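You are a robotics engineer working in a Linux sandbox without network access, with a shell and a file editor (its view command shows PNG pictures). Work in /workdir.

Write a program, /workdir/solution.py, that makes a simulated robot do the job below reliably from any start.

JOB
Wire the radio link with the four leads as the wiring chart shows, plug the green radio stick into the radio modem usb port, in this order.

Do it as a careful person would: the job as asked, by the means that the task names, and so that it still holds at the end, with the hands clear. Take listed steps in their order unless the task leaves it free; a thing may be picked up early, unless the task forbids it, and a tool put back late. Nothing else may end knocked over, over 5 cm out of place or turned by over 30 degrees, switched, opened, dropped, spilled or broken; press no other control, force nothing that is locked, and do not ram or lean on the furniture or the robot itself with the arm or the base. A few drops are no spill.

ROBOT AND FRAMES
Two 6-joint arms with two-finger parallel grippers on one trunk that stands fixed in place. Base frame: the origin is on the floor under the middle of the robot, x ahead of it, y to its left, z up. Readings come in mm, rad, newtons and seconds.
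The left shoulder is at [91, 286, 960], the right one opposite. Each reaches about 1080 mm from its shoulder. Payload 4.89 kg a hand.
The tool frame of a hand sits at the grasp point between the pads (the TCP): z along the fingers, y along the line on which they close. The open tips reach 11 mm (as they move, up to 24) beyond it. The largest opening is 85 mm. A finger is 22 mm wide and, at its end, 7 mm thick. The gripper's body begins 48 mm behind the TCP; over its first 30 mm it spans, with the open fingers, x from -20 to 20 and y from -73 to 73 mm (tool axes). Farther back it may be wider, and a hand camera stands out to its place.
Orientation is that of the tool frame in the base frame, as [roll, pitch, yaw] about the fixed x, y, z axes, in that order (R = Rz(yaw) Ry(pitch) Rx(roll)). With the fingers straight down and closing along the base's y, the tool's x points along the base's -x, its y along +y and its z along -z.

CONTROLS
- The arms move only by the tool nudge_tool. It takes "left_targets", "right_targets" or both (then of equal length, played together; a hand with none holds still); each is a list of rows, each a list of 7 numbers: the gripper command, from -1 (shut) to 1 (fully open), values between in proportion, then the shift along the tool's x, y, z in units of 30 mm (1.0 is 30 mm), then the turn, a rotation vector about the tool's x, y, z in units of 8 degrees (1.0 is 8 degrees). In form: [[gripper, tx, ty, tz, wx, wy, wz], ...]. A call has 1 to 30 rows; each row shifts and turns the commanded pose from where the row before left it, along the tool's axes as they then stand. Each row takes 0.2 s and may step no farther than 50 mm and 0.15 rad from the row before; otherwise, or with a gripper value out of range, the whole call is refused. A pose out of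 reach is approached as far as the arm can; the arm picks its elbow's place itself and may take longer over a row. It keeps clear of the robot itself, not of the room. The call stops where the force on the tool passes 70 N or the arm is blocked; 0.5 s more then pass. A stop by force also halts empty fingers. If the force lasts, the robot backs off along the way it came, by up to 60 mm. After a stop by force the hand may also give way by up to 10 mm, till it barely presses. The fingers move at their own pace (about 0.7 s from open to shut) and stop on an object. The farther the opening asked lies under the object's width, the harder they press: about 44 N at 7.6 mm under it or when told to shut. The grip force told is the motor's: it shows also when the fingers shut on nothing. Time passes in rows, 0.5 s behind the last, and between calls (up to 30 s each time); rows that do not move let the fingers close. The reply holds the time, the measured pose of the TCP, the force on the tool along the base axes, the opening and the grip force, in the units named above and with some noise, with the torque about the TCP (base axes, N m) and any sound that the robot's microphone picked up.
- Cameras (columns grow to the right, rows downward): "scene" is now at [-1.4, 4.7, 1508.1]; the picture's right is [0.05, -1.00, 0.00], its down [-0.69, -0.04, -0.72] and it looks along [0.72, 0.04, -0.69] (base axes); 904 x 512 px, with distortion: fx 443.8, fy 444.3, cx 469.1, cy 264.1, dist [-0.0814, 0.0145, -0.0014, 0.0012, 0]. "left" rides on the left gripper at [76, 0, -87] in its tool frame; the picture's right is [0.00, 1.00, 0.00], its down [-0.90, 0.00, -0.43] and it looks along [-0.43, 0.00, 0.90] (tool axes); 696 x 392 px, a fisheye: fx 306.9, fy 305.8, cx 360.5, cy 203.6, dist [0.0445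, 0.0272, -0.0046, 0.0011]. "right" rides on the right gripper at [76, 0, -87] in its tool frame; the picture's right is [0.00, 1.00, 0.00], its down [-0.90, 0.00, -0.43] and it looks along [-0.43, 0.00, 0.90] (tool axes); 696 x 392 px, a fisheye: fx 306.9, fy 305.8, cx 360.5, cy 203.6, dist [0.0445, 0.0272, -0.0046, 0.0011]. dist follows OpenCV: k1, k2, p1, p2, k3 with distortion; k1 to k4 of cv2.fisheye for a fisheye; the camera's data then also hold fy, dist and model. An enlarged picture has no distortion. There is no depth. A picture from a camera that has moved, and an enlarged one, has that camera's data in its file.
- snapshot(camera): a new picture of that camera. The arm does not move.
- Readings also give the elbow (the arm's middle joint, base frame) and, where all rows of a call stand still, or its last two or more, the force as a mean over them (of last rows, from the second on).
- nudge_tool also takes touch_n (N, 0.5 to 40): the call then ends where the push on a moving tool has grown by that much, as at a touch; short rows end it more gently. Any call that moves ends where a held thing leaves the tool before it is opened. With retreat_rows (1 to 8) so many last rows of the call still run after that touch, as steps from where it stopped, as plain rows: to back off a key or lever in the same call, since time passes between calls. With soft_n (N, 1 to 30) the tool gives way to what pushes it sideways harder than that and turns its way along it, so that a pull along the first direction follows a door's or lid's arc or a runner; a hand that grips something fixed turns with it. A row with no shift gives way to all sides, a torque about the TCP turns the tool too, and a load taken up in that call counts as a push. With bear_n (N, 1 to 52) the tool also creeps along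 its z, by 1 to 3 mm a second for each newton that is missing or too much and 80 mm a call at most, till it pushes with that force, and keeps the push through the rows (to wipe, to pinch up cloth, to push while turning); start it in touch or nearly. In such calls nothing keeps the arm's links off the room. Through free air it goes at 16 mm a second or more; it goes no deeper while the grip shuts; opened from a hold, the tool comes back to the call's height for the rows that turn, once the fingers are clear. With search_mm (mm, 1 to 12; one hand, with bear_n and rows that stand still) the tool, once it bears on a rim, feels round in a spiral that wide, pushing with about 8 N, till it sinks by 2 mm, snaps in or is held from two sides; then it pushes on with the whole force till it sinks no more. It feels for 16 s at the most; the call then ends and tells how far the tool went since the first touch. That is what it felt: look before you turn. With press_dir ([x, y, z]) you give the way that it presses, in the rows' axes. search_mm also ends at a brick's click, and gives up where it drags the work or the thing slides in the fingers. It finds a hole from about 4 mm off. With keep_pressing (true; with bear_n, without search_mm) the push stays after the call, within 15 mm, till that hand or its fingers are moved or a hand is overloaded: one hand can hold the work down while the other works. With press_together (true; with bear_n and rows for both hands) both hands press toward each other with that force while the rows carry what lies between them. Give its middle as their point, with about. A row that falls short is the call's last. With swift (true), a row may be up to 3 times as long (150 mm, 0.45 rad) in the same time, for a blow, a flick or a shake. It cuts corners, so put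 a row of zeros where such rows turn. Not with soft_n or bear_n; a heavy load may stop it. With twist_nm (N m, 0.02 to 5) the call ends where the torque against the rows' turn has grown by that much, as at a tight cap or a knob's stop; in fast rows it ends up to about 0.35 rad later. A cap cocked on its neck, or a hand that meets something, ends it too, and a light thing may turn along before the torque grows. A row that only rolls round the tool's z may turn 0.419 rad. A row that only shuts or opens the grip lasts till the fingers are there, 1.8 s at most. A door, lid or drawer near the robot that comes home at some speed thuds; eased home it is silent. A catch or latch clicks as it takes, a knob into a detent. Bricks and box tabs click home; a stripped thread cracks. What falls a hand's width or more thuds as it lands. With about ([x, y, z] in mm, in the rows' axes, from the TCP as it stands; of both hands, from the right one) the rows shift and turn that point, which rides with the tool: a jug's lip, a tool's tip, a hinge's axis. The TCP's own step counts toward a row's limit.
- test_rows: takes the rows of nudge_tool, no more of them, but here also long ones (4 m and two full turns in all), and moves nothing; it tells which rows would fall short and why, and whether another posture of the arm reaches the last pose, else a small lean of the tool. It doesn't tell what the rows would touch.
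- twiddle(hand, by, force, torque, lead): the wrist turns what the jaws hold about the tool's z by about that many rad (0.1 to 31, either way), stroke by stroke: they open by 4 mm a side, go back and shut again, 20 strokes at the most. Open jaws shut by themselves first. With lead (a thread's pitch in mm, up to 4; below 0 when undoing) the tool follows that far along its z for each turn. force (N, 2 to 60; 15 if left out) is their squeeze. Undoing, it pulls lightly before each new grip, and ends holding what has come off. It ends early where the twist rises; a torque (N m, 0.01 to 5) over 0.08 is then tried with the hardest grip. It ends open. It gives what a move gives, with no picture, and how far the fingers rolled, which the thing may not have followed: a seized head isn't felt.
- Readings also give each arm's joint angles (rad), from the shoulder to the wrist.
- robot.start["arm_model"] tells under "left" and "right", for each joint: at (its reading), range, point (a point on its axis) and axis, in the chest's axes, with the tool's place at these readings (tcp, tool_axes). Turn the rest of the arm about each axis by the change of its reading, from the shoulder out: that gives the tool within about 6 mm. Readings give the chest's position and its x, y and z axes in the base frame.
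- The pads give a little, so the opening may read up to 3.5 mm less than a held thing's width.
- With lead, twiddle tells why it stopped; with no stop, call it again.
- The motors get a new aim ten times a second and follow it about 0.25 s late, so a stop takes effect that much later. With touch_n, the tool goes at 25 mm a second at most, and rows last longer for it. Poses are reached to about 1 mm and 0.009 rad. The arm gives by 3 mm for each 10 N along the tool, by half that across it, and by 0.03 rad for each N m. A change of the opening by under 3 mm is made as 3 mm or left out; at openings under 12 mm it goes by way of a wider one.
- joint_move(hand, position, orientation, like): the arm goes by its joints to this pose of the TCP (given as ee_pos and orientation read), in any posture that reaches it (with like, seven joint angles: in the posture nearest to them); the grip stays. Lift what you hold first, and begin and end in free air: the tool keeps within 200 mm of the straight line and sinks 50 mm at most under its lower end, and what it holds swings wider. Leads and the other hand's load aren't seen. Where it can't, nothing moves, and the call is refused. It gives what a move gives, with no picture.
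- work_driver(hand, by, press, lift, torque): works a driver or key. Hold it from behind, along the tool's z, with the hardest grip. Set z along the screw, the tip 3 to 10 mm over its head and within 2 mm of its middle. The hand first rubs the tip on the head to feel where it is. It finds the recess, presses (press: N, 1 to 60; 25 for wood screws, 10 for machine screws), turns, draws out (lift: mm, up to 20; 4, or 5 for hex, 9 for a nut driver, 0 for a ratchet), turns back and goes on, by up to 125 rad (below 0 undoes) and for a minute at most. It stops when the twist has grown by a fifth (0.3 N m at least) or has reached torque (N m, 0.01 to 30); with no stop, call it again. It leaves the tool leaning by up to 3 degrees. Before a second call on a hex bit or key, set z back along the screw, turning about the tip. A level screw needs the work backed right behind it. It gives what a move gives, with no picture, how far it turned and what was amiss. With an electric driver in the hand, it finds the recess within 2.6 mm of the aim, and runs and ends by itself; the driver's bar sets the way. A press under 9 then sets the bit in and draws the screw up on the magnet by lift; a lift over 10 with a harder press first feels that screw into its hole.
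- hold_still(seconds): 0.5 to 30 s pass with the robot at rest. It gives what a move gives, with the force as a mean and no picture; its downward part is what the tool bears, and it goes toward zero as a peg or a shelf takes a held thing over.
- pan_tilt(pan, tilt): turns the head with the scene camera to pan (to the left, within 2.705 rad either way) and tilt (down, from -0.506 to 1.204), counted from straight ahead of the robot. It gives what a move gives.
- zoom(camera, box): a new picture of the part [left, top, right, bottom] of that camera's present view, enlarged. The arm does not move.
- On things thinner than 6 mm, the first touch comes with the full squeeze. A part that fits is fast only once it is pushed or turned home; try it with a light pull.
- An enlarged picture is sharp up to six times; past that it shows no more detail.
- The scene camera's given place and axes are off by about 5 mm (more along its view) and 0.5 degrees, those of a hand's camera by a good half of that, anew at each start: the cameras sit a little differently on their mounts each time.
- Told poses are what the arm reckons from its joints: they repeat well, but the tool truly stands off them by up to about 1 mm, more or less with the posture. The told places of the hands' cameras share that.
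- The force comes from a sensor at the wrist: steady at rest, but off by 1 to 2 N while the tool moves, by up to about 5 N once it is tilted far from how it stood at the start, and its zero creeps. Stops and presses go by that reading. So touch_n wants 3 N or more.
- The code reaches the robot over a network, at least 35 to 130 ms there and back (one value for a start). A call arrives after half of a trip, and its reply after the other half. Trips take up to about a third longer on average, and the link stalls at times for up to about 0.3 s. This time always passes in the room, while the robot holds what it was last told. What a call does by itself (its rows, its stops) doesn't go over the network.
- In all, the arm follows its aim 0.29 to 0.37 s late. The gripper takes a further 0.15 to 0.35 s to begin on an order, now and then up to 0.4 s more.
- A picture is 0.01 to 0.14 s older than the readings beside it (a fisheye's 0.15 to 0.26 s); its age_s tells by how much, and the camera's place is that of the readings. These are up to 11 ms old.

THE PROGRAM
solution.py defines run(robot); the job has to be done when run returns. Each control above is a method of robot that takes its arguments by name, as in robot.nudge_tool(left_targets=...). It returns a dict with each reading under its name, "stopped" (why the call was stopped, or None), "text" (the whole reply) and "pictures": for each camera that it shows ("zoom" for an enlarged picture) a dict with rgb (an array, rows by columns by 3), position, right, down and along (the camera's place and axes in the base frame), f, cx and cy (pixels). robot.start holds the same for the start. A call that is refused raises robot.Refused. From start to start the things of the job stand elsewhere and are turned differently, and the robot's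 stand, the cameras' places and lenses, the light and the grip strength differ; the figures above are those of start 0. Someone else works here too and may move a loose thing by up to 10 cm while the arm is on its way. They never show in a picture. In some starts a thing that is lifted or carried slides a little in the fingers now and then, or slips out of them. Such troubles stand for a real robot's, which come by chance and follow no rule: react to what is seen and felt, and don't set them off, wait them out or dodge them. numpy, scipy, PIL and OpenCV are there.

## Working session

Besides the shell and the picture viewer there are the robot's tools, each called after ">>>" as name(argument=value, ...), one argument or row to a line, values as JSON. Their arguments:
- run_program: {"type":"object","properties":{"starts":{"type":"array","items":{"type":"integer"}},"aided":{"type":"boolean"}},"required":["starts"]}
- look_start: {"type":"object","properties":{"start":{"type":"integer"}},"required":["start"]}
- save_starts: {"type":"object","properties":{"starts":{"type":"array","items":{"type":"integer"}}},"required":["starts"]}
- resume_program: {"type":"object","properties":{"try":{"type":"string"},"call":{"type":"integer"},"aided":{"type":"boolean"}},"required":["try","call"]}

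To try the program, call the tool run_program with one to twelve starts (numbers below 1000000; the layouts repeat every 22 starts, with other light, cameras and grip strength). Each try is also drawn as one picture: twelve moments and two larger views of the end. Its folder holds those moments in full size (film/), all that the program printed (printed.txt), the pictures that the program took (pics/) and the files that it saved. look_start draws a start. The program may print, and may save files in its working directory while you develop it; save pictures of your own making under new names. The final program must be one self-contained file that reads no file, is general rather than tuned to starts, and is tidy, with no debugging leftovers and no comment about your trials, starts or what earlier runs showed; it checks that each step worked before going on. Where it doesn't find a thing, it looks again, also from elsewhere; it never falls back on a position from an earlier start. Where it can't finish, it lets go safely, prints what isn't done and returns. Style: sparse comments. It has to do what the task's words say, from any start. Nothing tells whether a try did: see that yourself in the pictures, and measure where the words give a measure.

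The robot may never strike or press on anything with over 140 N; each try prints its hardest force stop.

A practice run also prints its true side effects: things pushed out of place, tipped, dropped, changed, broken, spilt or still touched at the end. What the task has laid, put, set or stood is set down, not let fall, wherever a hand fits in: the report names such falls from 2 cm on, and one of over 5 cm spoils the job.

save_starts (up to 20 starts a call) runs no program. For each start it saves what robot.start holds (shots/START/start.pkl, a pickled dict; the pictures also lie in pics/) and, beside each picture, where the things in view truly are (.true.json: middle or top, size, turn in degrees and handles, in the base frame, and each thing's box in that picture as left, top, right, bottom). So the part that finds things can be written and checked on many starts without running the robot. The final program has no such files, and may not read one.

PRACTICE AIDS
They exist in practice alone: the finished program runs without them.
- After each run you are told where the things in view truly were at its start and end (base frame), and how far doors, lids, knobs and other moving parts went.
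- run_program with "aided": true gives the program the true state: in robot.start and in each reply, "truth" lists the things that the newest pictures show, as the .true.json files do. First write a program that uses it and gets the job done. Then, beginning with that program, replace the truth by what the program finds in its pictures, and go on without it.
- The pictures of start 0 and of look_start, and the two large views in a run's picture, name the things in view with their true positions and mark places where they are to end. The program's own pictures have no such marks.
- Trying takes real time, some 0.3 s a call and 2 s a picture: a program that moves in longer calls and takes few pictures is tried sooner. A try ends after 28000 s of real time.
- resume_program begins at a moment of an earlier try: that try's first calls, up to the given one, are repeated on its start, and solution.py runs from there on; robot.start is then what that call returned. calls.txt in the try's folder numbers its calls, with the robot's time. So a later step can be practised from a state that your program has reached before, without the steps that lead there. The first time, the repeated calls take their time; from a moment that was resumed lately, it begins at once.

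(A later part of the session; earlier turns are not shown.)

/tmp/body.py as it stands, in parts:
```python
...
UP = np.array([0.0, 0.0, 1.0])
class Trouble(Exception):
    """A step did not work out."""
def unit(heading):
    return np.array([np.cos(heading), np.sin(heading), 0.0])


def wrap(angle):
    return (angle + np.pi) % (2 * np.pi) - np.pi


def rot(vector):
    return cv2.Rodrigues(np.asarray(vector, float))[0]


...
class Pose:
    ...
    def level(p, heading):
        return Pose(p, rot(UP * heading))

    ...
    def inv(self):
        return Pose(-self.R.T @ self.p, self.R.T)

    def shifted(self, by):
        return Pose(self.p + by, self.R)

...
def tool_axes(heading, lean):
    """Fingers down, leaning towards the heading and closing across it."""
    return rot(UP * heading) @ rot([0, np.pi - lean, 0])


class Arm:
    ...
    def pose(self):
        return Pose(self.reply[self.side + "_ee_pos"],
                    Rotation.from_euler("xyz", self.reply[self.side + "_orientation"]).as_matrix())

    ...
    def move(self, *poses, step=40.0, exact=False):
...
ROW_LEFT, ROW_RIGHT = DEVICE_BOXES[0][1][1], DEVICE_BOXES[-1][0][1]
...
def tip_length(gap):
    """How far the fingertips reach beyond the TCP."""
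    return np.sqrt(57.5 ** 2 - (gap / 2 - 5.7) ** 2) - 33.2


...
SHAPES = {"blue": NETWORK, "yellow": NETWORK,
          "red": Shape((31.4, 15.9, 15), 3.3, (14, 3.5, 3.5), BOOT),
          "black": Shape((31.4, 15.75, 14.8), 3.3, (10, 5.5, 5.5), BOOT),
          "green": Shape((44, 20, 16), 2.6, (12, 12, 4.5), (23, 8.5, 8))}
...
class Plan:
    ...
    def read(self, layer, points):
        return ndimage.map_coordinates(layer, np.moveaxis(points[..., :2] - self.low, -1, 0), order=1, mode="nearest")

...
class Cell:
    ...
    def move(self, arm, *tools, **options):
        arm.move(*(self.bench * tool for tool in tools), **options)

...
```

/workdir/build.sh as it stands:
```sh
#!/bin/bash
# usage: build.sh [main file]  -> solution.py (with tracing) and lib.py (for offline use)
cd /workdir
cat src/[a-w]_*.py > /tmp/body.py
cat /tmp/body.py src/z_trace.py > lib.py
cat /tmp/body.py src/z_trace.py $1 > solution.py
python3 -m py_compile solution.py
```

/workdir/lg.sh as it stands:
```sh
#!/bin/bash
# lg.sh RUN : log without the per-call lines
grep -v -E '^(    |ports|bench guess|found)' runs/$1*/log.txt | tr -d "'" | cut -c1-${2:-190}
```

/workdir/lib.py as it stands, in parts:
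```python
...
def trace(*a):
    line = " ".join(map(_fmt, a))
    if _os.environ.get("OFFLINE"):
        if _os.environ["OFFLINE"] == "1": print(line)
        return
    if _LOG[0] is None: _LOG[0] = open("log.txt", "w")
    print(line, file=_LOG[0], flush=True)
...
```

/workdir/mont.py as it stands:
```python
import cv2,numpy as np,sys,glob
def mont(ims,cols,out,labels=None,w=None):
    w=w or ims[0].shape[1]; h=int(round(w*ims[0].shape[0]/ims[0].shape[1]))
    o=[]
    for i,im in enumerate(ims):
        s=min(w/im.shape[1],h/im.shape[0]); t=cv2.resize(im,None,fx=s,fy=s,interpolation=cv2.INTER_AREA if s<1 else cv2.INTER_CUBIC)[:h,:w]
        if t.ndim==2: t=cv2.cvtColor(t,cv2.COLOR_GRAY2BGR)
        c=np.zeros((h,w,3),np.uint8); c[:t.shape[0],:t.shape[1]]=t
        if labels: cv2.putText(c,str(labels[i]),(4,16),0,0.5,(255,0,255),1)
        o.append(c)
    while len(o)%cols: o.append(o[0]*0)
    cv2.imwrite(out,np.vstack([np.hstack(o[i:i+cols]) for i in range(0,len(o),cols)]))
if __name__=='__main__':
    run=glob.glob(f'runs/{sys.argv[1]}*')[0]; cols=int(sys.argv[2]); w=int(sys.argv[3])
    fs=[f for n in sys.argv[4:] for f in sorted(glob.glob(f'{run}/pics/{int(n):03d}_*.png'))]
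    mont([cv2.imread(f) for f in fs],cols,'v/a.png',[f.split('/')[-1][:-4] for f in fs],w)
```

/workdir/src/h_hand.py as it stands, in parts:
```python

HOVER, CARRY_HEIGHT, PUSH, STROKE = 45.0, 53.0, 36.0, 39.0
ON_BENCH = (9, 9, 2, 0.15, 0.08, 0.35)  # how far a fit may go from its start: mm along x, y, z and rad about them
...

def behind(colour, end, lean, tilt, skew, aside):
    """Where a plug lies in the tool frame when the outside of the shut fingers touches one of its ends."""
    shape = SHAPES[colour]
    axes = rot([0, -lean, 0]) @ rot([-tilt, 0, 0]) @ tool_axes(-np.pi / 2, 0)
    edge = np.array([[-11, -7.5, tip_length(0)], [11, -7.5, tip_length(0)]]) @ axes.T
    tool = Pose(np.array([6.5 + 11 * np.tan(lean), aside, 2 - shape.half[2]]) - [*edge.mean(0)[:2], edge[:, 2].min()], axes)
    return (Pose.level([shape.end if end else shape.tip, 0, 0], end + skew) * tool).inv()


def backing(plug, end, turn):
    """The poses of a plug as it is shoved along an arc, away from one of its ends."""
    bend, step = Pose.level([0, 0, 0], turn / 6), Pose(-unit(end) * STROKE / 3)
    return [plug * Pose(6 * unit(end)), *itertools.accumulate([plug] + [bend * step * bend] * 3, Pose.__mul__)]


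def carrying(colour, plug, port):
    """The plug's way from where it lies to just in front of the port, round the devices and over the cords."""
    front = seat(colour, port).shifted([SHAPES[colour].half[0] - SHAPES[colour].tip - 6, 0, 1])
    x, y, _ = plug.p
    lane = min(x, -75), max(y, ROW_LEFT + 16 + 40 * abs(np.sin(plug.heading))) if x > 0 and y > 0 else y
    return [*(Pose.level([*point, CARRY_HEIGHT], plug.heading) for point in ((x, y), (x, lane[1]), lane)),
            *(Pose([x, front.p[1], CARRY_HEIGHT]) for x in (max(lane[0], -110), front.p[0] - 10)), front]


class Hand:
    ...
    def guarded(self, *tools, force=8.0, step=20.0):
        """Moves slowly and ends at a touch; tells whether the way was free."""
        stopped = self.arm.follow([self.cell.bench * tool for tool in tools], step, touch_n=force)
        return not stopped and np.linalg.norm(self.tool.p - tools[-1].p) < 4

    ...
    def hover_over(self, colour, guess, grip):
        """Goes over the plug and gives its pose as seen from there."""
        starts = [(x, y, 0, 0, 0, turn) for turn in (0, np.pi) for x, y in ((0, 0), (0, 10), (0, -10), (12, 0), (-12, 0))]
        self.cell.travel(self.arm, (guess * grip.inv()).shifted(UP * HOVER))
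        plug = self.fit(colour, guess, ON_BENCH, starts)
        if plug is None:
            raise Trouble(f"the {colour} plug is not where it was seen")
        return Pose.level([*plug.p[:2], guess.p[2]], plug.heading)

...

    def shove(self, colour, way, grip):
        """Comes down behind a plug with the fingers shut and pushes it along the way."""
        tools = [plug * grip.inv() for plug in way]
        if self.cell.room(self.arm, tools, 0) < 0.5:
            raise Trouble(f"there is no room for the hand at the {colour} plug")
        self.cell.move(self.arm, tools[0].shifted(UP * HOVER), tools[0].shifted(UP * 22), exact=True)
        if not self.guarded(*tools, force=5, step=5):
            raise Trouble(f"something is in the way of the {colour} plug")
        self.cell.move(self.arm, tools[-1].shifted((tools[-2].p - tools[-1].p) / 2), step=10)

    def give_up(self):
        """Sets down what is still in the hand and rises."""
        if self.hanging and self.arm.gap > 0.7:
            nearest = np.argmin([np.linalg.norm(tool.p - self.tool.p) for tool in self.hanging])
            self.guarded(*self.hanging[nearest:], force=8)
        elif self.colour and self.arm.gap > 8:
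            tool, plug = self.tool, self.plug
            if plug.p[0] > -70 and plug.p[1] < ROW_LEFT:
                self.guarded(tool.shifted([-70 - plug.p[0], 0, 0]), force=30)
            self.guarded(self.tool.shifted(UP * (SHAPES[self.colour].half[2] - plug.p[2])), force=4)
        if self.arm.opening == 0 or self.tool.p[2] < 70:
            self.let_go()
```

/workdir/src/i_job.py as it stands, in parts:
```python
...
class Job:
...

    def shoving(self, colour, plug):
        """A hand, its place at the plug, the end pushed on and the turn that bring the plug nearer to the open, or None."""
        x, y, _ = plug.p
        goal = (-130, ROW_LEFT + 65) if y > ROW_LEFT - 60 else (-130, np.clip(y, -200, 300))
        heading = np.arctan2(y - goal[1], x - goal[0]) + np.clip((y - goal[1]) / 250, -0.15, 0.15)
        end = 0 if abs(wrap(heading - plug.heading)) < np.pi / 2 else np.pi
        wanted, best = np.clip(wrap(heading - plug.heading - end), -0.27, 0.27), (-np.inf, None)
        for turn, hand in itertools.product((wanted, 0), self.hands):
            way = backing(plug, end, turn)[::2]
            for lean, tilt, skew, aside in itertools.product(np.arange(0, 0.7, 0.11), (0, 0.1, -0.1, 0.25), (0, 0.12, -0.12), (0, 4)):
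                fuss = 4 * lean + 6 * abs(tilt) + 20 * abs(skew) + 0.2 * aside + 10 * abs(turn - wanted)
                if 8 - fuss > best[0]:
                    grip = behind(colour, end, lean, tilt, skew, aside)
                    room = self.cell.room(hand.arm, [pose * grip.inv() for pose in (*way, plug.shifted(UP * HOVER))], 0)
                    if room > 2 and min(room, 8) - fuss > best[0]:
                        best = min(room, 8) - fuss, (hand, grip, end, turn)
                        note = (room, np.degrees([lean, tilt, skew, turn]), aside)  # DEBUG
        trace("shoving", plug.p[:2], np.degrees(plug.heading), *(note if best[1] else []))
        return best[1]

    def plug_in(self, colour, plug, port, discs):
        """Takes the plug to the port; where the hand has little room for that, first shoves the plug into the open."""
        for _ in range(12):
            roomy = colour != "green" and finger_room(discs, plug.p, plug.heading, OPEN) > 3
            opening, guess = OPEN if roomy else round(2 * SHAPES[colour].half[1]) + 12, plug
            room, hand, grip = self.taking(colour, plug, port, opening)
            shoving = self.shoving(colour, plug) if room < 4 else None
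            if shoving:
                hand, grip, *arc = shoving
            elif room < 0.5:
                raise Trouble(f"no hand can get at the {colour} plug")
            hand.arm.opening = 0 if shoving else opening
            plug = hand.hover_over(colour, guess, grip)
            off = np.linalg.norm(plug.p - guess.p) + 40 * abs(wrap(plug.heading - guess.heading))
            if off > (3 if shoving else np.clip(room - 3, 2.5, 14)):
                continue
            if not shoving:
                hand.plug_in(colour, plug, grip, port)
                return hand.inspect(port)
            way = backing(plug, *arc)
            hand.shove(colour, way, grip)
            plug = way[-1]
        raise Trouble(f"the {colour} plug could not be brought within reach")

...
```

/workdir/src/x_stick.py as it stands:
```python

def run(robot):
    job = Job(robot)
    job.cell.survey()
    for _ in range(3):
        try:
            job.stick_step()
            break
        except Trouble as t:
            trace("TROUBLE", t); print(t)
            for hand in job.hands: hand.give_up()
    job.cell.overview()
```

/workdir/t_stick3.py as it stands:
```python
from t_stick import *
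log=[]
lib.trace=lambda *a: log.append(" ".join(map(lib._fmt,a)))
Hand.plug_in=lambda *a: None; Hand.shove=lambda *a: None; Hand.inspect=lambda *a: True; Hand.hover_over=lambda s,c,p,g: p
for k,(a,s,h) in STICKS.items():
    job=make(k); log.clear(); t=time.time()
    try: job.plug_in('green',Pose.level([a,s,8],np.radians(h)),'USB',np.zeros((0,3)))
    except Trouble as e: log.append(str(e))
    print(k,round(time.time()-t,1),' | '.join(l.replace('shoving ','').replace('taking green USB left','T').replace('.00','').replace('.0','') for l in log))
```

```bash
cd /workdir && python3 - <<'EOF'
p='src/h_hand.py'; s=open(p).read()
old=s[s.index("def behind("):s.index("def carrying")]
new='''def behind(colour, end, lean, tilt, skew):
    """Where a plug lies in the tool frame when the outside of the shut fingers is 6 mm off one of its ends."""
    shape = SHAPES[colour]
    axes = rot([0, -lean, 0]) @ rot([-tilt, 0, 0]) @ tool_axes(-np.pi / 2, 0)
    edge = np.array([[-11, -7.5, tip_length(0)], [11, -7.5, tip_length(0)]]) @ axes.T
    tool = Pose(np.array([12.5 + 11 * np.tan(lean), 0, 2 - shape.half[2]]) - [*edge.mean(0)[:2], edge[:, 2].min()], axes)
    corner = [shape.end, 0, 0] if end else [shape.tip, np.clip(40 * skew, -5, 5), 0]
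    return (Pose.level(corner, end + skew) * tool).inv()


def shoved(plug, grip, stroke):
    """The tool's way down behind a plug and on; it rises a little, as the slanting finger would else wedge the plug."""
    tool = plug * grip.inv()
    return [tool.shifted(UP * 22), tool, tool.shifted(plug.R @ stroke + UP * 2)]


'''
s=s.replace(old,new).replace("STROKE = 45.0, 53.0, 36.0, 39.0","STROKE = 45.0, 53.0, 36.0, 36.0")
old=s[s.index("    def shove("):s.index("    def give_up")]
new='''    def shove(self, colour, plug, grip, stroke):
        """Comes down behind a plug with the fingers shut and pushes it; gives its likely new pose."""
        above, down, end = shoved(plug, grip, stroke)
        if self.cell.room(self.arm, [above, down, end], 0) < 0.5:
            raise Trouble(f"there is no room for the hand at the {colour} plug")
        self.cell.move(self.arm, above, exact=True)
        if not self.guarded(down, force=5):
            raise Trouble(f"something is in the fingers' way at the {colour} plug")
        self.guarded(end, force=12)
        went = (self.tool.p - down.p) * [1, 1, 0]
        back = went * -6 / max(np.linalg.norm(went), 6)
        self.cell.move(self.arm, self.tool.shifted(back + UP * 3), self.tool.shifted(back + UP * HOVER), step=15)
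        return plug.shifted(went + back)

'''
s=s.replace(old,new)
s=s.replace('''        starts = [(x, y, 0, 0, 0, turn) for turn in (0, np.pi) for x, y in ((0, 0), (0, 10), (0, -10), (12, 0), (-12, 0))]
''','''        starts = [(x, y, 0, 0, 0, turn + flip) for flip in (0, np.pi) for x, y, turn in
                  ((0, 0, 0), (0, 10, 0), (0, -10, 0), (12, 0, 0), (-12, 0, 0), (4, 12, -0.5), (4, -12, 0.5))]
''')
open(p,'w').write(s)
p='src/i_job.py'; s=open(p).read()
old=s[s.index("    def shoving"):s.index("    def plug_in")]
new='''    def shoving(self, colour, plug):
        """A hand, the plug's place at it and a stroke in the plug's axes that takes it towards the open, or None."""
        x, y, _ = plug.p
        goal = ROW_LEFT + 70 if y > ROW_LEFT - 60 else np.clip(y, -200, 300)
        heading = np.arctan2(y - goal, x + 130)
        end = 0 if abs(wrap(heading - plug.heading)) < np.pi / 2 else np.pi
        steer, best = np.clip(wrap(plug.heading + end - heading) / 2.5, -0.2, 0.2), (-np.inf, None)
        for hand, lean, tilt, skew in itertools.product(
                self.hands, np.arange(0, 0.7, 0.08), (0, 0.1, -0.1, 0.2, -0.2), (0, 0.12, -0.12, 0.3, -0.3, 0.5, -0.5)):
            fuss = 5 * lean + 6 * abs(tilt) + 12 * abs(skew)
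            if 8 - fuss > best[0]:
                grip = behind(colour, end, lean, tilt, skew)
                stroke = -STROKE * unit(end + steer + np.clip(skew, -0.12, 0.12))
                room = self.cell.room(hand.arm, shoved(plug, grip, stroke), 0)
                if room > 2 and min(room, 8) - fuss > best[0]:
                    best = min(room, 8) - fuss, (hand, grip, stroke)
                    note = (room, np.degrees([lean, tilt, skew, steer]))  # DEBUG
        trace("shoving", plug.p[:2], np.degrees(plug.heading), *(note if best[1] else []))
        return best[1]

'''
s=s.replace(old,new).replace("hand, grip, *arc = shoving","hand, grip, stroke = shoving")
s=s.replace('''            way = backing(plug, *arc)
            hand.shove(colour, way, grip)
            plug = way[-1]
''','''            plug = hand.shove(colour, plug, grip, stroke)
''').replace("for _ in range(12):\n            roomy","for _ in range(16):\n            roomy")
open(p,'w').write(s)
EOF
./build.sh src/x_stick.py; sed -i 's/Hand.shove=lambda \*a: None/Hand.shove=lambda s,c,p,g,st: p.shifted(p.R@st*0.83)/; s/.replace(.\.00.,..).replace(.\.0.,..)//' t_stick3.py; sed -i 's/^for k,(a,s,h) in STICKS.items():/for k,(a,s,h) in list(STICKS.items())+[(9,(79,448,-40)),(9,(70,440,-25)),(9,(70,425,5)),(15,(60,425,8))]:/' t_stick3.py; python3 t_stick3.py | sed 's/taking green USB//g; s/False/-/g; s/left//g; s/\.0\b//g' | grep '|' | cut -c1-330
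```

```text
1 0.2  3.86  [24 9.2] True 32 | [130 451] 2.00
9 2.2  -10.35  [16 9.2] True 32 | [102 431] -8.00 5.47 [36.7 5.7 0 1.6] |  -17.58  [32 -9.2] True 32 | [72.3 434.3] -8.00 7.35 [27.5 5.7 6.9 1.9] |  -17.63  [32 -9.2] - 32 | [42.4 433.9] -8.00 6.26 [18.3 5.7 6.9 2.8] |  -8.20  [24 0] - 32 | [12.6 433] -8.00 8.14 [18.3 11.5 17.2 4.2] |  7.97  [16 0] - 32
15 1.3  -14.25  [32 -9.2] - 32 | [48 436] -14.00 5.23 [9.2 5.7 6.9 0] |  -1.35  [32 -4.6] - 32 | [18.3 439.7] -14.00 6.22 [4.6 5.7 6.9 0.6] |  8.71  [16 0] - 32
16 0.2  -2.21  [32 -9.2] - 32 | [22 448] -4.00 12.67 [0 0 0 3.2] |  6.63  [16 0] - 32
20 1.6  -12.03  [12 9.2] True 32 | [100 432] -12.00 6.61 [36.7 5.7 0 -0] |  -13.01  [32 -9.2] - 32 | [70.8 438.2] -12.00 9.55 [22.9 5.7 6.9 -0] |  -10.32  [32 -9.2] - 32 | [41 440.9] -12.00 6.73 [9.2 0 6.9 0.4] |  2.45  [28 -9.2] - 32 | [11.2 443.4] -12.00 8.22 [9.2 0 6.9 1.1] |  12.91  [16 0] - 32
21 0.5  -0.64  [24 0] - 32 | [-9 438] 17.00 6.21 [13.8 5.7 0 11.5] |  12.91  [16 0] - 32
9 0.3  0.03  [32 9.2] - 32 | [79 448] -40.00 2.69 [22.9 0 28.6 -11.5] |  5.58  [32 9.2] True 32
9 0.7  -4.49  [32 -9.2] - 32 | [70 440] -25.00 3.08 [27.5 0 6.9 -5.4] |  7.53  [32 -9.2] - 32
9 0.8  -23.98  [8 9.2] True 32 | [70 425] 5.00 | no hand can get at the green plug
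15 0.9  -27.54  [16 -9.2] True 32 | [60 425] 8.00 | no hand can get at the green plug
```

```bash
cd /workdir && python3 - <<'EOF'
p='src/i_job.py'; s=open(p).read()
old=s[s.index("        steer, best = np.clip"):s.index("                room = self.cell.room(hand.arm, shoved")]
new='''        steer, best = np.clip(wrap(plug.heading + end - heading) / 2.5, -0.2, 0.2), (-np.inf, None)
        for veer, hand, lean, tilt, skew in itertools.product((0, -0.25), self.hands, np.arange(0, 0.7, 0.08),
                                                              (0, 0.1, -0.1, 0.2, 0.32), (0, 0.12, -0.12, 0.3, -0.3, 0.5)):
            fuss = 5 * lean + 6 * abs(tilt) + 12 * abs(skew) + 25 * abs(veer)
            if 8 - fuss > best[0]:
                grip = behind(colour, end, lean, tilt, skew)
                stroke = -STROKE * unit(end + steer + veer + np.clip(skew, -0.12, 0.12))
'''
s=s.replace(old,new).replace("np.degrees([lean, tilt, skew, steer]))","np.degrees([lean, tilt, skew, steer, veer]))")
open(p,'w').write(s)
EOF
./build.sh src/x_stick.py; python3 t_stick3.py | sed 's/taking green USB//g; s/False/-/g; s/left//g; s/\.0\b//g' | tail -2 | cut -c1-330
```

```text
9 3.5  -23.98  [8 9.2] True 32 | [70 425] 5.00 6.08 [27.5 11.5 0 8.2 -14.3] |  -23.34  [32 -9.2] True 32 | [40.1 425.6] 5.00 6.11 [22.9 11.5 0 9.2 -14.3] |  -14.91  [20 0] - 32 | [10.2 425.7] 5.00 5.78 [13.8 11.5 0 10.5 -14.3] |  7.39  [16 -4.6] - 32
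15 4.4  -27.54  [16 -9.2] True 32 | [60 425] 8.00 5.84 [9.2 11.5 0 9.7 -14.3] |  -23.34  [32 0] True 32 | [30.2 423.2] 8.00 3.54 [4.6 11.5 0 11.1 -14.3] |  -11.81  [20 0] - 32 | [0.4 420.8] 8.00 2.62 [0 11.5 6.9 11.5 -14.3] |  12.91  [16 0] - 32
```

>>> run_program(
  starts=[9,15,16,20],
)

```text
start 9: the program ran to its end; ended at 133 s after 84 calls; force stops 0; side effects: none; picture: runs/019_start9/film.png
truly, at the start (base frame, mm): blue network lead middle [720.0, 434.0, 743.0]; blue network plug middle [838.0, 446.0, 747.0], turned -110.0 degrees; blue network plug middle [802.0, 348.0, 747.0], turned -110.0 degrees; red trigger lead middle [637.0, 309.0, 743.0]; red trigger plug middle [754.0, 291.0, 747.0], turned -125.0 degrees; red trigger plug middle [695.0, 205.0, 747.0], turned -124.0 degrees; black power lead middle [531.0, 316.0, 745.0]; black power plug middle [640.0, 266.0, 748.0], turned -139.0 degrees; black power plug middle [552.0, 201.0, 747.0], turned -143.0 degrees; yellow network lead middle [384.0, 86.0, 743.0]; yellow network plug middle [489.0, 32.0, 747.0], turned -143.0 degrees; yellow network plug middle [406.0, -30.0, 747.0], turned -143.0 degrees
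truly, at the end (base frame, mm): blue network lead middle [720.0, 434.0, 743.0]; blue network plug middle [838.0, 446.0, 747.0], turned -110.0 degrees; blue network plug middle [802.0, 348.0, 747.0], turned -110.0 degrees; red trigger lead middle [637.0, 309.0, 743.0]; red trigger plug middle [754.0, 291.0, 747.0], turned -125.0 degrees; red trigger plug middle [695.0, 205.0, 747.0], turned -124.0 degrees; black power lead middle [531.0, 316.0, 745.0]; black power plug middle [640.0, 266.0, 748.0], turned -139.0 degrees; black power plug middle [552.0, 201.0, 747.0], turned -143.0 degrees; yellow network lead middle [384.0, 86.0, 743.0]; yellow network plug middle [489.0, 32.0, 747.0], turned -143.0 degrees; yellow network plug middle [406.0, -30.0, 747.0], turned -143.0 degrees; green radio stick middle [771.0, 257.0, 782.0], turned -135.0 degrees; radio modem usb port middle [798.0, 231.0, 780.0], turned -135.0 degrees
truly, parts that move: top tool drawer unit drawer slides from 0 (shut) to 405 (open) mm: 0 at the start, 0 to 0 on the way, 0 at the end

start 15: the program ran to its end; ended at 149 s after 83 calls; force stops 0; side effects: none; picture: runs/019_start15/film.png
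truly, at the start (base frame, mm): blue network lead middle [700.0, 333.0, 743.0]; blue network plug middle [805.0, 388.0, 747.0], turned -88.0 degrees; blue network plug middle [808.0, 284.0, 747.0], turned -88.0 degrees; red trigger lead middle [730.0, 0.0, 743.0]; red trigger plug middle [809.0, 92.0, 747.0], turned -62.0 degrees; red trigger plug middle [845.0, -5.0, 747.0], turned -66.0 degrees; black power lead middle [632.0, 2.0, 744.0]; black power plug middle [725.0, 72.0, 747.0], turned -80.0 degrees; black power plug middle [745.0, -33.0, 748.0], turned -81.0 degrees; yellow network lead middle [664.0, -206.0, 743.0]; yellow network plug middle [728.0, -106.0, 747.0], turned -58.0 degrees; yellow network plug middle [782.0, -194.0, 747.0], turned -58.0 degrees; green radio stick middle [938.0, 437.0, 748.0], turned -104.0 degrees
truly, at the end (base frame, mm): blue network lead middle [700.0, 333.0, 743.0]; blue network plug middle [805.0, 388.0, 747.0], turned -88.0 degrees; blue network plug middle [808.0, 284.0, 747.0], turned -88.0 degrees; red trigger lead middle [730.0, 0.0, 743.0]; red trigger plug middle [809.0, 92.0, 747.0], turned -62.0 degrees; red trigger plug middle [845.0, -5.0, 747.0], turned -66.0 degrees; black power lead middle [632.0, 2.0, 744.0]; black power plug middle [725.0, 72.0, 747.0], turned -80.0 degrees; black power plug middle [745.0, -33.0, 748.0], turned -81.0 degrees; yellow network lead middle [664.0, -206.0, 743.0]; yellow network plug middle [728.0, -106.0, 747.0], turned -58.0 degrees; yellow network plug middle [782.0, -194.0, 747.0], turned -58.0 degrees; green radio stick middle [864.0, 227.0, 782.0], turned -90.0 degrees; radio modem usb port middle [901.0, 227.0, 780.0], turned -90.0 degrees

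start 16: the program ran to its end; ended at 293 s after 149 calls; force stops 0; side effects: none; picture: runs/019_start16/film.png
truly, at the start (base frame, mm): blue network lead middle [709.0, 378.0, 743.0]; blue network plug middle [821.0, 416.0, 747.0], turned -98.0 degrees; blue network plug middle [807.0, 313.0, 747.0], turned -98.0 degrees; red trigger lead middle [733.0, 79.0, 743.0]; red trigger plug middle [782.0, 186.0, 747.0], turned -50.0 degrees; red trigger plug middle [849.0, 106.0, 747.0], turned -50.0 degrees; black power lead middle [699.0, -44.0, 743.0]; black power plug middle [779.0, 33.0, 747.0], turned -66.0 degrees; black power plug middle [821.0, -62.0, 747.0], turned -66.0 degrees; yellow network lead middle [638.0, -162.0, 743.0]; yellow network plug middle [733.0, -91.0, 747.0], turned -80.0 degrees; yellow network plug middle [752.0, -194.0, 747.0], turned -80.0 degrees; green radio stick middle [912.0, 448.0, 748.0], turned -94.0 degrees
truly, at the end (base frame, mm): blue network lead middle [709.0, 378.0, 743.0]; blue network plug middle [821.0, 416.0, 747.0], turned -98.0 degrees; blue network plug middle [807.0, 313.0, 747.0], turned -98.0 degrees; red trigger lead middle [733.0, 79.0, 743.0]; red trigger plug middle [782.0, 186.0, 747.0], turned -50.0 degrees; red trigger plug middle [849.0, 106.0, 747.0], turned -50.0 degrees; black power lead middle [699.0, -44.0, 743.0]; black power plug middle [779.0, 33.0, 747.0], turned -66.0 degrees; black power plug middle [821.0, -62.0, 747.0], turned -66.0 degrees; yellow network lead middle [638.0, -162.0, 743.0]; yellow network plug middle [733.0, -91.0, 747.0], turned -80.0 degrees; yellow network plug middle [752.0, -194.0, 747.0], turned -80.0 degrees; green radio stick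 middle [864.0, 227.0, 781.0], turned -90.0 degrees
the green plug was caught or lost on its way
the left hand did not get where it was sent
a green plug is nowhere to be seen

start 20: the program ran to its end; ended at 180 s after 103 calls; force stops 0; side effects: none; picture: runs/019_start20/film.png
truly, at the start (base frame, mm): blue network lead middle [630.0, 480.0, 743.0]; blue network plug middle [748.0, 463.0, 747.0], turned -124.0 degrees; blue network plug middle [688.0, 377.0, 748.0], turned -124.0 degrees; red trigger lead middle [686.0, 393.0, 743.0]; red trigger plug middle [779.0, 320.0, 747.0], turned -154.0 degrees; red trigger plug middle [686.0, 274.0, 747.0], turned -154.0 degrees; black power lead middle [547.0, 236.0, 743.0]; black power plug middle [621.0, 146.0, 747.0], turned -167.0 degrees; black power plug middle [520.0, 122.0, 747.0], turned -167.0 degrees; yellow network lead middle [346.0, 92.0, 743.0]; yellow network plug middle [454.0, 45.0, 747.0], turned -139.0 degrees; yellow network plug middle [375.0, -23.0, 747.0], turned -139.0 degrees
truly, at the end (base frame, mm): blue network lead middle [630.0, 480.0, 743.0]; blue network plug middle [748.0, 463.0, 747.0], turned -124.0 degrees; blue network plug middle [688.0, 377.0, 748.0], turned -124.0 degrees; red trigger lead middle [686.0, 393.0, 743.0]; red trigger plug middle [779.0, 320.0, 747.0], turned -154.0 degrees; red trigger plug middle [686.0, 274.0, 747.0], turned -154.0 degrees; black power lead middle [547.0, 236.0, 743.0]; black power plug middle [621.0, 146.0, 747.0], turned -167.0 degrees; black power plug middle [520.0, 122.0, 747.0], turned -167.0 degrees; yellow network lead middle [346.0, 92.0, 743.0]; yellow network plug middle [454.0, 45.0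, 747.0], turned -139.0 degrees; yellow network plug middle [375.0, -23.0, 747.0], turned -139.0 degrees; green radio stick middle [772.0, 257.0, 782.0], turned -135.0 degrees; radio modem usb port middle [798.0, 231.0, 780.0], turned -135.0 degrees
truly, parts that move: top tool drawer unit drawer slides from 0 (shut) to 405 (open) mm: 0 at the start, 0 to 0 on the way, 0 at the end
the green plug did not click into USB
```

```bash
cd /workdir && cat > lv.sh <<'EOF'
#!/bin/bash
# lv.sh RUN PATTERN BEFORE AFTER : verbose log around a pattern
grep -m${5:-1} -B$3 -A$4 -E "$2" runs/$1*/log.txt | tr -d "'" | sed -E 's/stopped in row/S/; s/\((left|right) hand\): the force on the tool changed.*now li?/touch/; s/^    //; s/\.00\b//g; s/ gap / g/' | cut -c1-${W:-170}
EOF
chmod +x lv.sh; for k in 9 20; do ./lg.sh 019_start$k 110 | grep -E "^(shoving|TROUBLE|pushed)"; done; ./lv.sh 019_start16 TROUBLE 14 22; echo; ./lv.sh 019_start20 TROUBLE 12 8
```

```text
shoving [109.0 431.0] -10.00 7.83 [36.7 5.7 6.9 0.7 0.0]
shoving [103.6 428.6] -8.33 3.31 [36.7 5.7 0.0 1.7 0.0]
shoving [73.3 431.9] -8.19 8.55 [27.5 11.5 17.2 2.1 0.0]
shoving [85.1 436.8] -18.33 5.54 [22.9 0.0 6.9 -2.7 0.0]
shoving [55.3 444.1] -17.77 7.12 [18.3 0.0 6.9 -2.7 0.0]
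shoving [66.0 446.2] -21.77 8.80 [22.9 0.0 6.9 -4.7 0.0]
pushed True [1.9 -0.9 1.5] the left tool went since the first touch: [6.0, -6.2, 1.8]
shoving [104.0 432.0] -10.00 7.57 [36.7 5.7 0.0 0.7 0.0]
shoving [102.0 431.6] -11.84 7.12 [36.7 5.7 6.9 0.0 0.0]
shoving [72.3 433.8] -11.87 6.65 [27.5 5.7 6.9 0.5 0.0]
shoving [85.7 437.6] -20.00 6.18 [27.5 0.0 6.9 -3.5 0.0]
shoving [57.2 446.0] -19.90 7.87 [18.3 0.0 6.9 -3.8 0.0]
shoving [70.8 449.3] -30.99 6.18 [18.3 0.0 28.6 -8.9 0.0]
pushed False [-10.8 -1.6 12.0] the left tool went since the first touch: [4.8, -7.1, 9.9]
TROUBLE the green plug did not click into USB
pushed True [1.6 -0.4 1.2] the left tool went since the first touch: [5.9, -6.4, 1.6]
left 1 t 158.30 [872.1 446.8 791.5] F [-0.2 0.4 0.6] g32 
left 1 t 159.30 [872.2 446.8 791.4] F [-0.1 0.4 0.1] g32 
left 2 t 161 [872.4 447.0 769.9] F [0.0 -0.1 0.1] g32 
left 1 t 162.20 [872.4 447.0 770.0] F [-0.2 -0.1 0.3] g26 
left 1 t 163.40 [872.4 447.0 770.0] F [-0.3 0.2 0.3] g21.90 
staged 21.90 0
left 1 t 165 [872.4 447.0 770.1] F [-0.4 -0.2 0.2] g20.10 
shut 20.10 44.70
fit green 0.95 [1.3 0.5 -1.5] [-0.4 -0.8 -0.0]
left 21 t 174 [819.6 350.7 815.3] F [0.2 0.2 -0.2] g20.10 
left 20 t 180.70 [847.2 227.2 815.7] F [0.9 -0.6 0.5] g20.10 
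fit green 0.95 [-2.2 0.5 -0.7] [-0.3 0.9 -0.4]
slide 2.30 [-3.6 0.0 0.9] [0.0 1.7 0.0]
left 1 t 182.30 [851.7 226.7 808.6] F [-3.8 -0.4 -0.7] g20.10 S 1 touch
TROUBLE the green plug was caught or lost on its way
left 2 t 184 [830.6 227.0 809.8] F [1.3 -0.4 -0.1] g20.10 
left 2 t 186.30 [831.3 227.9 771.9] F [1.2 -0.5 0.8] g20.10 
left 1 t 187.70 [831.3 227.9 771.9] F [1.0 -0.5 0.9] g30.80 
left 4 t 189.30 [826.9 228.6 819.6] F [0.4 0.1 -0.7] g30.80 
left 16 t 193.30 [446.2 489.8 1129.1] F [0.5 -0.3 -0.5] g30.80 
overview 2
found green [-66.0 228.0 180.0]
taking green USB 10.21 left [8.0 9.2] False 32
left 30 t 204.10 [831.4 228.9 813.3] F [-0.1 0.1 -0.3] g30.80 
fit green 1 [3.9 1.7 -1.2] [2.6 1.7 0.8]
left 1 t 205.30 [827.3 227.5 790.4] F [0.2 -0.4 -0.2] g30.80 
left 1 t 206.30 [827.1 227.4 788.3] F [0.1 -0.2 0.2] g30.80 
left 2 t 207.90 [827.4 227.5 768.5] F [0.0 -0.6 0.2] g30.80 
left 1 t 209.30 [827.3 227.4 768.6] F [0.1 -0.7 0.1] g25.70 
left 1 t 210.70 [827.3 227.4 768.6] F [0.1 -0.7 0.1] g21.60 
staged 21.60 0
left 1 t 212 [827.3 227.4 768.6] F [0.2 -0.6 0.0] g20.10 
shut 20.10 44.70
fit green 0.99 [0.6 0.0 -1.4] [0.4 -0.2 0.5]
left 19 t 218.10 [820.0 227.6 815.1] F [0.0 -0.3 0.0] g20.10 
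left 18 t 223.10 [841.1 228.1 814.8] F [0.3 0.1 -0.4] g20.10 
fit green 1 [-2.5 0.7 -0.9] [0.2 0.2 -0.1]

shut 20.20 33.10
fit green 0.82 [9.2 0.2 3.1] [-0.0 19.6 0.1]
left 25 t 119.90 [752.2 277.0 813.0] F [0.6 0.7 -1.2] g20.20 
fit green 1 [0.5 0.4 0.1] [-0.3 0.4 -0.6]
slide 7.87 [-7.2 0.0 -5.7] [0.0 -19.3 0.0]
left 4 t 121.90 [770.2 258.4 806.2] F [-0.3 0.8 -0.6] g20.20 
fit green 0.95 [9.4 0.4 3.0] [-0.4 19.5 -0.7]
slide 0.15 [0.2 0.0 0.1] [0.0 -0.1 0.0]
left 1 t 123.30 [772.9 256.2 805.9] F [-0.8 1.5 0.1] g20.20 
left 1 t 124.30 [773.0 256.1 805.9] F [-4.4 2.4 0.9] g20.20 
left 3 t 133.10 [777.8 248.9 815.9] F [-1.9 1.8 -0.9] g20.20 S 3 (left hand): it sank and bears again, or is held from two sides; the commanded pose is now th
pushed False [-10.8 -1.6 12.0] the left tool went since the first touch: [4.8, -7.1, 9.9]
TROUBLE the green plug did not click into USB
left 2 t 135.30 [752.1 275.5 815.3] F [0.2 0.1 -1.1] g20.20 
left 3 t 137.80 [752.6 275.3 779.1] F [0.5 0.6 1.9] g20.20 S 3 touch
left 1 t 139.40 [752.5 275.3 779.1] F [0.5 0.4 0.2] g31 
left 4 t 141 [752.7 274.5 827.0] F [0.3 0.1 -0.8] g31 
left 14 t 144.60 [446.6 489.0 1129.7] F [0.6 0.1 -0.7] g31 
overview 3
found green [-68.0 227.0 0.0]
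taking green USB 12.91 left [16.0 0.0] False 32
```

```bash
cd /workdir && grep -E "zoom" runs/019_start20/calls.txt | awk '$2>95 && $2<125' ; ./lg.sh 019_start16 120 | head -24; ./lv.sh 019_start20 "^fit green 0.82" 24 0 | grep -v "^left" 
```

```text
67 101.2 s zoom
69 120.0 s zoom
71 122.0 s zoom
bench [894.8 1.1 740.2] 0.17 [-5.0 -0.6 -0.4 -0.3 2.3 -4.0] [2.2 0.3 0.4 4.2 -1.9 -4.3] [-1.9 2.3 -4.4 3.0 4.7 -1.8]
overview 1
taking green USB -7.60 left [28.0 -9.2] False 32
shoving [27.0 449.0] 0.00 14.00 [0.0 0.0 0.0 4.5 0.0]
fit green 0.96 [-0.0 -3.6 -0.9] [-2.4 4.4 176.4]
taking green USB -14.04 left [12.0 0.0] True 32
shoving [27.0 445.4] 176.55 10.36 [4.6 0.0 0.0 3.7 0.0]
fit green 0.98 [0.8 -0.1 -0.7] [1.2 1.5 -0.2]
taking green USB -3.25 left [8.0 -9.2] True 32
shoving [-3.9 445.9] 176.38 9.38 [0.0 0.0 0.0 4.7 0.0]
fit green 0.98 [-21.6 -1.5 -0.8] [1.8 1.4 0.8]
taking green USB -13.10 left [8.0 0.0] True 32
shoving [17.8 446.0] 177.17 11.15 [4.6 0.0 0.0 4.1 0.0]
fit green 0.96 [-0.3 0.4 -0.7] [2.7 1.5 -0.0]
taking green USB 1.17 left [8.0 -9.2] True 32
shoving [-12.3 444.8] 177.16 8.36 [0.0 0.0 0.0 5.6 0.0]
fit green 1.00 [-21.6 -2.4 -0.7] [1.1 1.7 0.5]
taking green USB -14.04 left [12.0 -4.6] True 32
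shoving [9.4 446.2] 177.67 10.77 [0.0 0.0 0.0 4.6 0.0]
fit green 0.97 [-0.1 0.5 -0.8] [2.0 1.2 -0.2]
taking green USB 4.81 left [8.0 0.0] True 32
fit green 0.97 [-19.7 -2.8 -1.7] [0.8 -0.8 0.2]
taking green USB -6.16 left [8.0 -9.2] True 32
shoving [-1.0 446.5] 177.63 10.82 [0.0 0.0 0.0 5.0 0.0]
shoving [57.2 446.0] -19.90 7.87 [18.3 0.0 6.9 -3.8 0.0]
fit green 1 [11.6 7.7 -0.3] [-0.3 -0.4 -11.1]
taking green USB 1.43 left [32.0 0.0] False 32
shoving [70.8 449.3] -30.99 6.18 [18.3 0.0 28.6 -8.9 0.0]
fit green 1 [-0.1 0.3 -1.4] [0.3 -0.7 0.1]
taking green USB 10.86 left [20.0 0.0] False 32
fit green 1 [16.3 -4.2 -0.9] [0.1 0.2 1.0]
taking green USB 6.41 left [28.0 -4.6] False 32
fit green 1 [-0.2 0.6 -0.5] [-0.6 0.4 -0.1]
staged 22 0.10
shut 20.20 33.10
fit green 0.82 [9.2 0.2 3.1] [-0.0 19.6 0.1]
```

```bash
cd /workdir && python3 mont.py 019_start20 3 480 67 69 71
```

```text
Traceback (most recent call last):
  File "/workdir/mont.py", line 16, in <module>
    mont([cv2.imread(f) for f in fs],cols,'v/a.png',[f.split('/')[-1][:-4] for f in fs],w)
    ~~~~^^^^^^^^^^^^^^^^^^^^^^^^^^^^^^^^^^^^^^^^^^^^^^^^^^^^^^^^^^^^^^^^^^^^^^^^^^^^^^^^^^
  File "/workdir/mont.py", line 3, in mont
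    w=w or ims[0].shape[1]; h=int(round(w*ims[0].shape[0]/ims[0].shape[1]))
                                          ~~~^^^
IndexError: list index out of range
```

View /workdir/v/a.png

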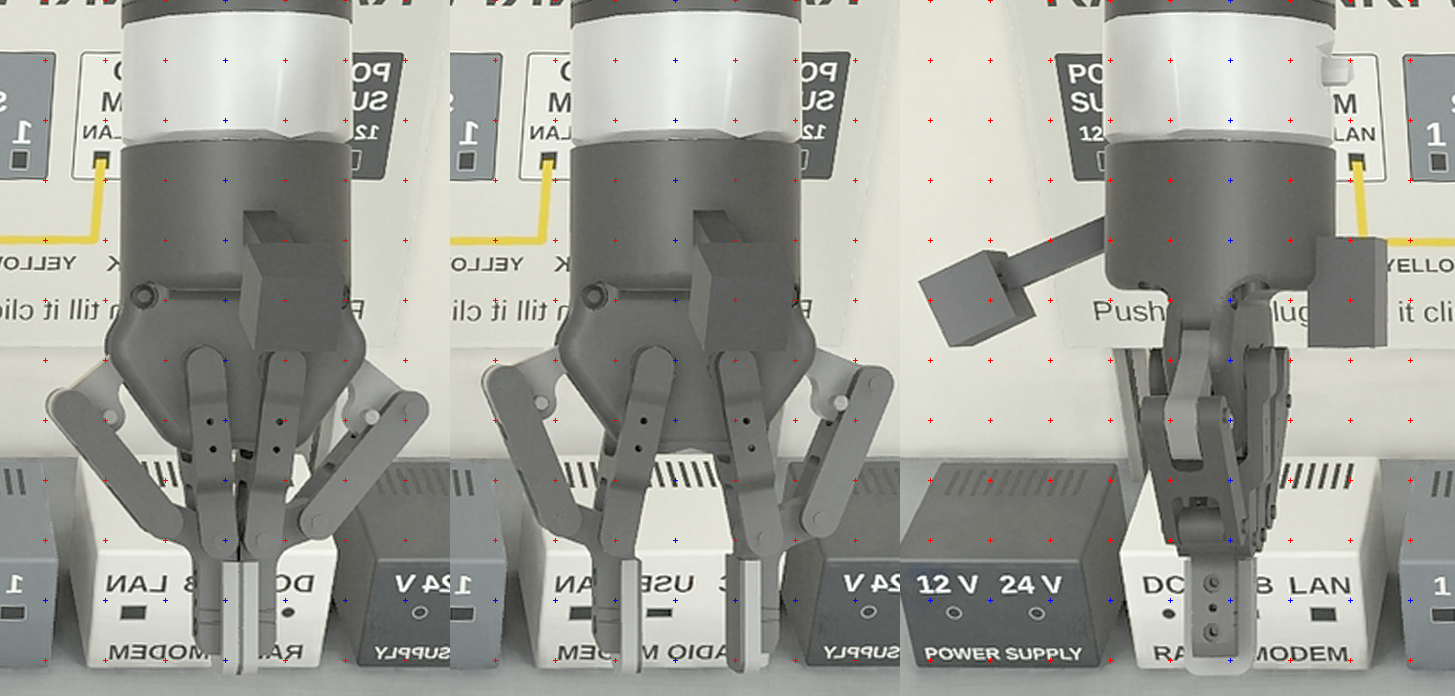

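```bash
cd /workdir; wc -l src/*.py; cat build.sh lg.sh lv.sh; ls runs | tail -30
```

```text
  136 src/a_geom.py
  134 src/b_bench.py
  109 src/c_arm.py
   76 src/d_hand.py
  240 src/e_plugs.py
  154 src/f_cell.py
  159 src/g_leads.py
  240 src/h_hand.py
  207 src/i_job.py
   43 src/x_base.py
   50 src/x_close.py
   15 src/x_hand.py
   43 src/x_hang.py
   34 src/x_rows.py
   49 src/x_script.py
   12 src/x_stick.py
   45 src/x_survey.py
   12 src/x_t.py
   43 src/z_trace.py
 1801 total
#!/bin/bash
# usage: build.sh [main file]  -> solution.py (with tracing) and lib.py (for offline use)
cd /workdir
cat src/[a-w]_*.py > /tmp/body.py
cat /tmp/body.py src/z_trace.py > lib.py
cat /tmp/body.py src/z_trace.py $1 > solution.py
python3 -m py_compile solution.py
#!/bin/bash
# lg.sh RUN : log without the per-call lines
grep -v -E '^(    |ports|bench guess|found)' runs/$1*/log.txt | tr -d "'" | cut -c1-${2:-190}
#!/bin/bash
# lv.sh RUN PATTERN BEFORE AFTER : verbose log around a pattern
grep -m${5:-1} -B$3 -A$4 -E "$2" runs/$1*/log.txt | tr -d "'" | sed -E 's/stopped in row/S/; s/\((left|right) hand\): the force on the tool changed.*now li?/touch/; s/^    //; s/\.00\b//g; s/ gap / g/' | cut -c1-${W:-170}
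007_start13
007_start3
007_start8
007_start9
008_start13
009_start2
009_start7
010_start7
011_start4
011_start7
012_start7
013_start7
014_start15
014_start4
014_start7
014_start9
015_start18
015_start20
016_start7
017_start1
017_start10
017_start15
017_start20
017_start21
017_start9
018_start20
019_start15
019_start16
019_start20
019_start9
```

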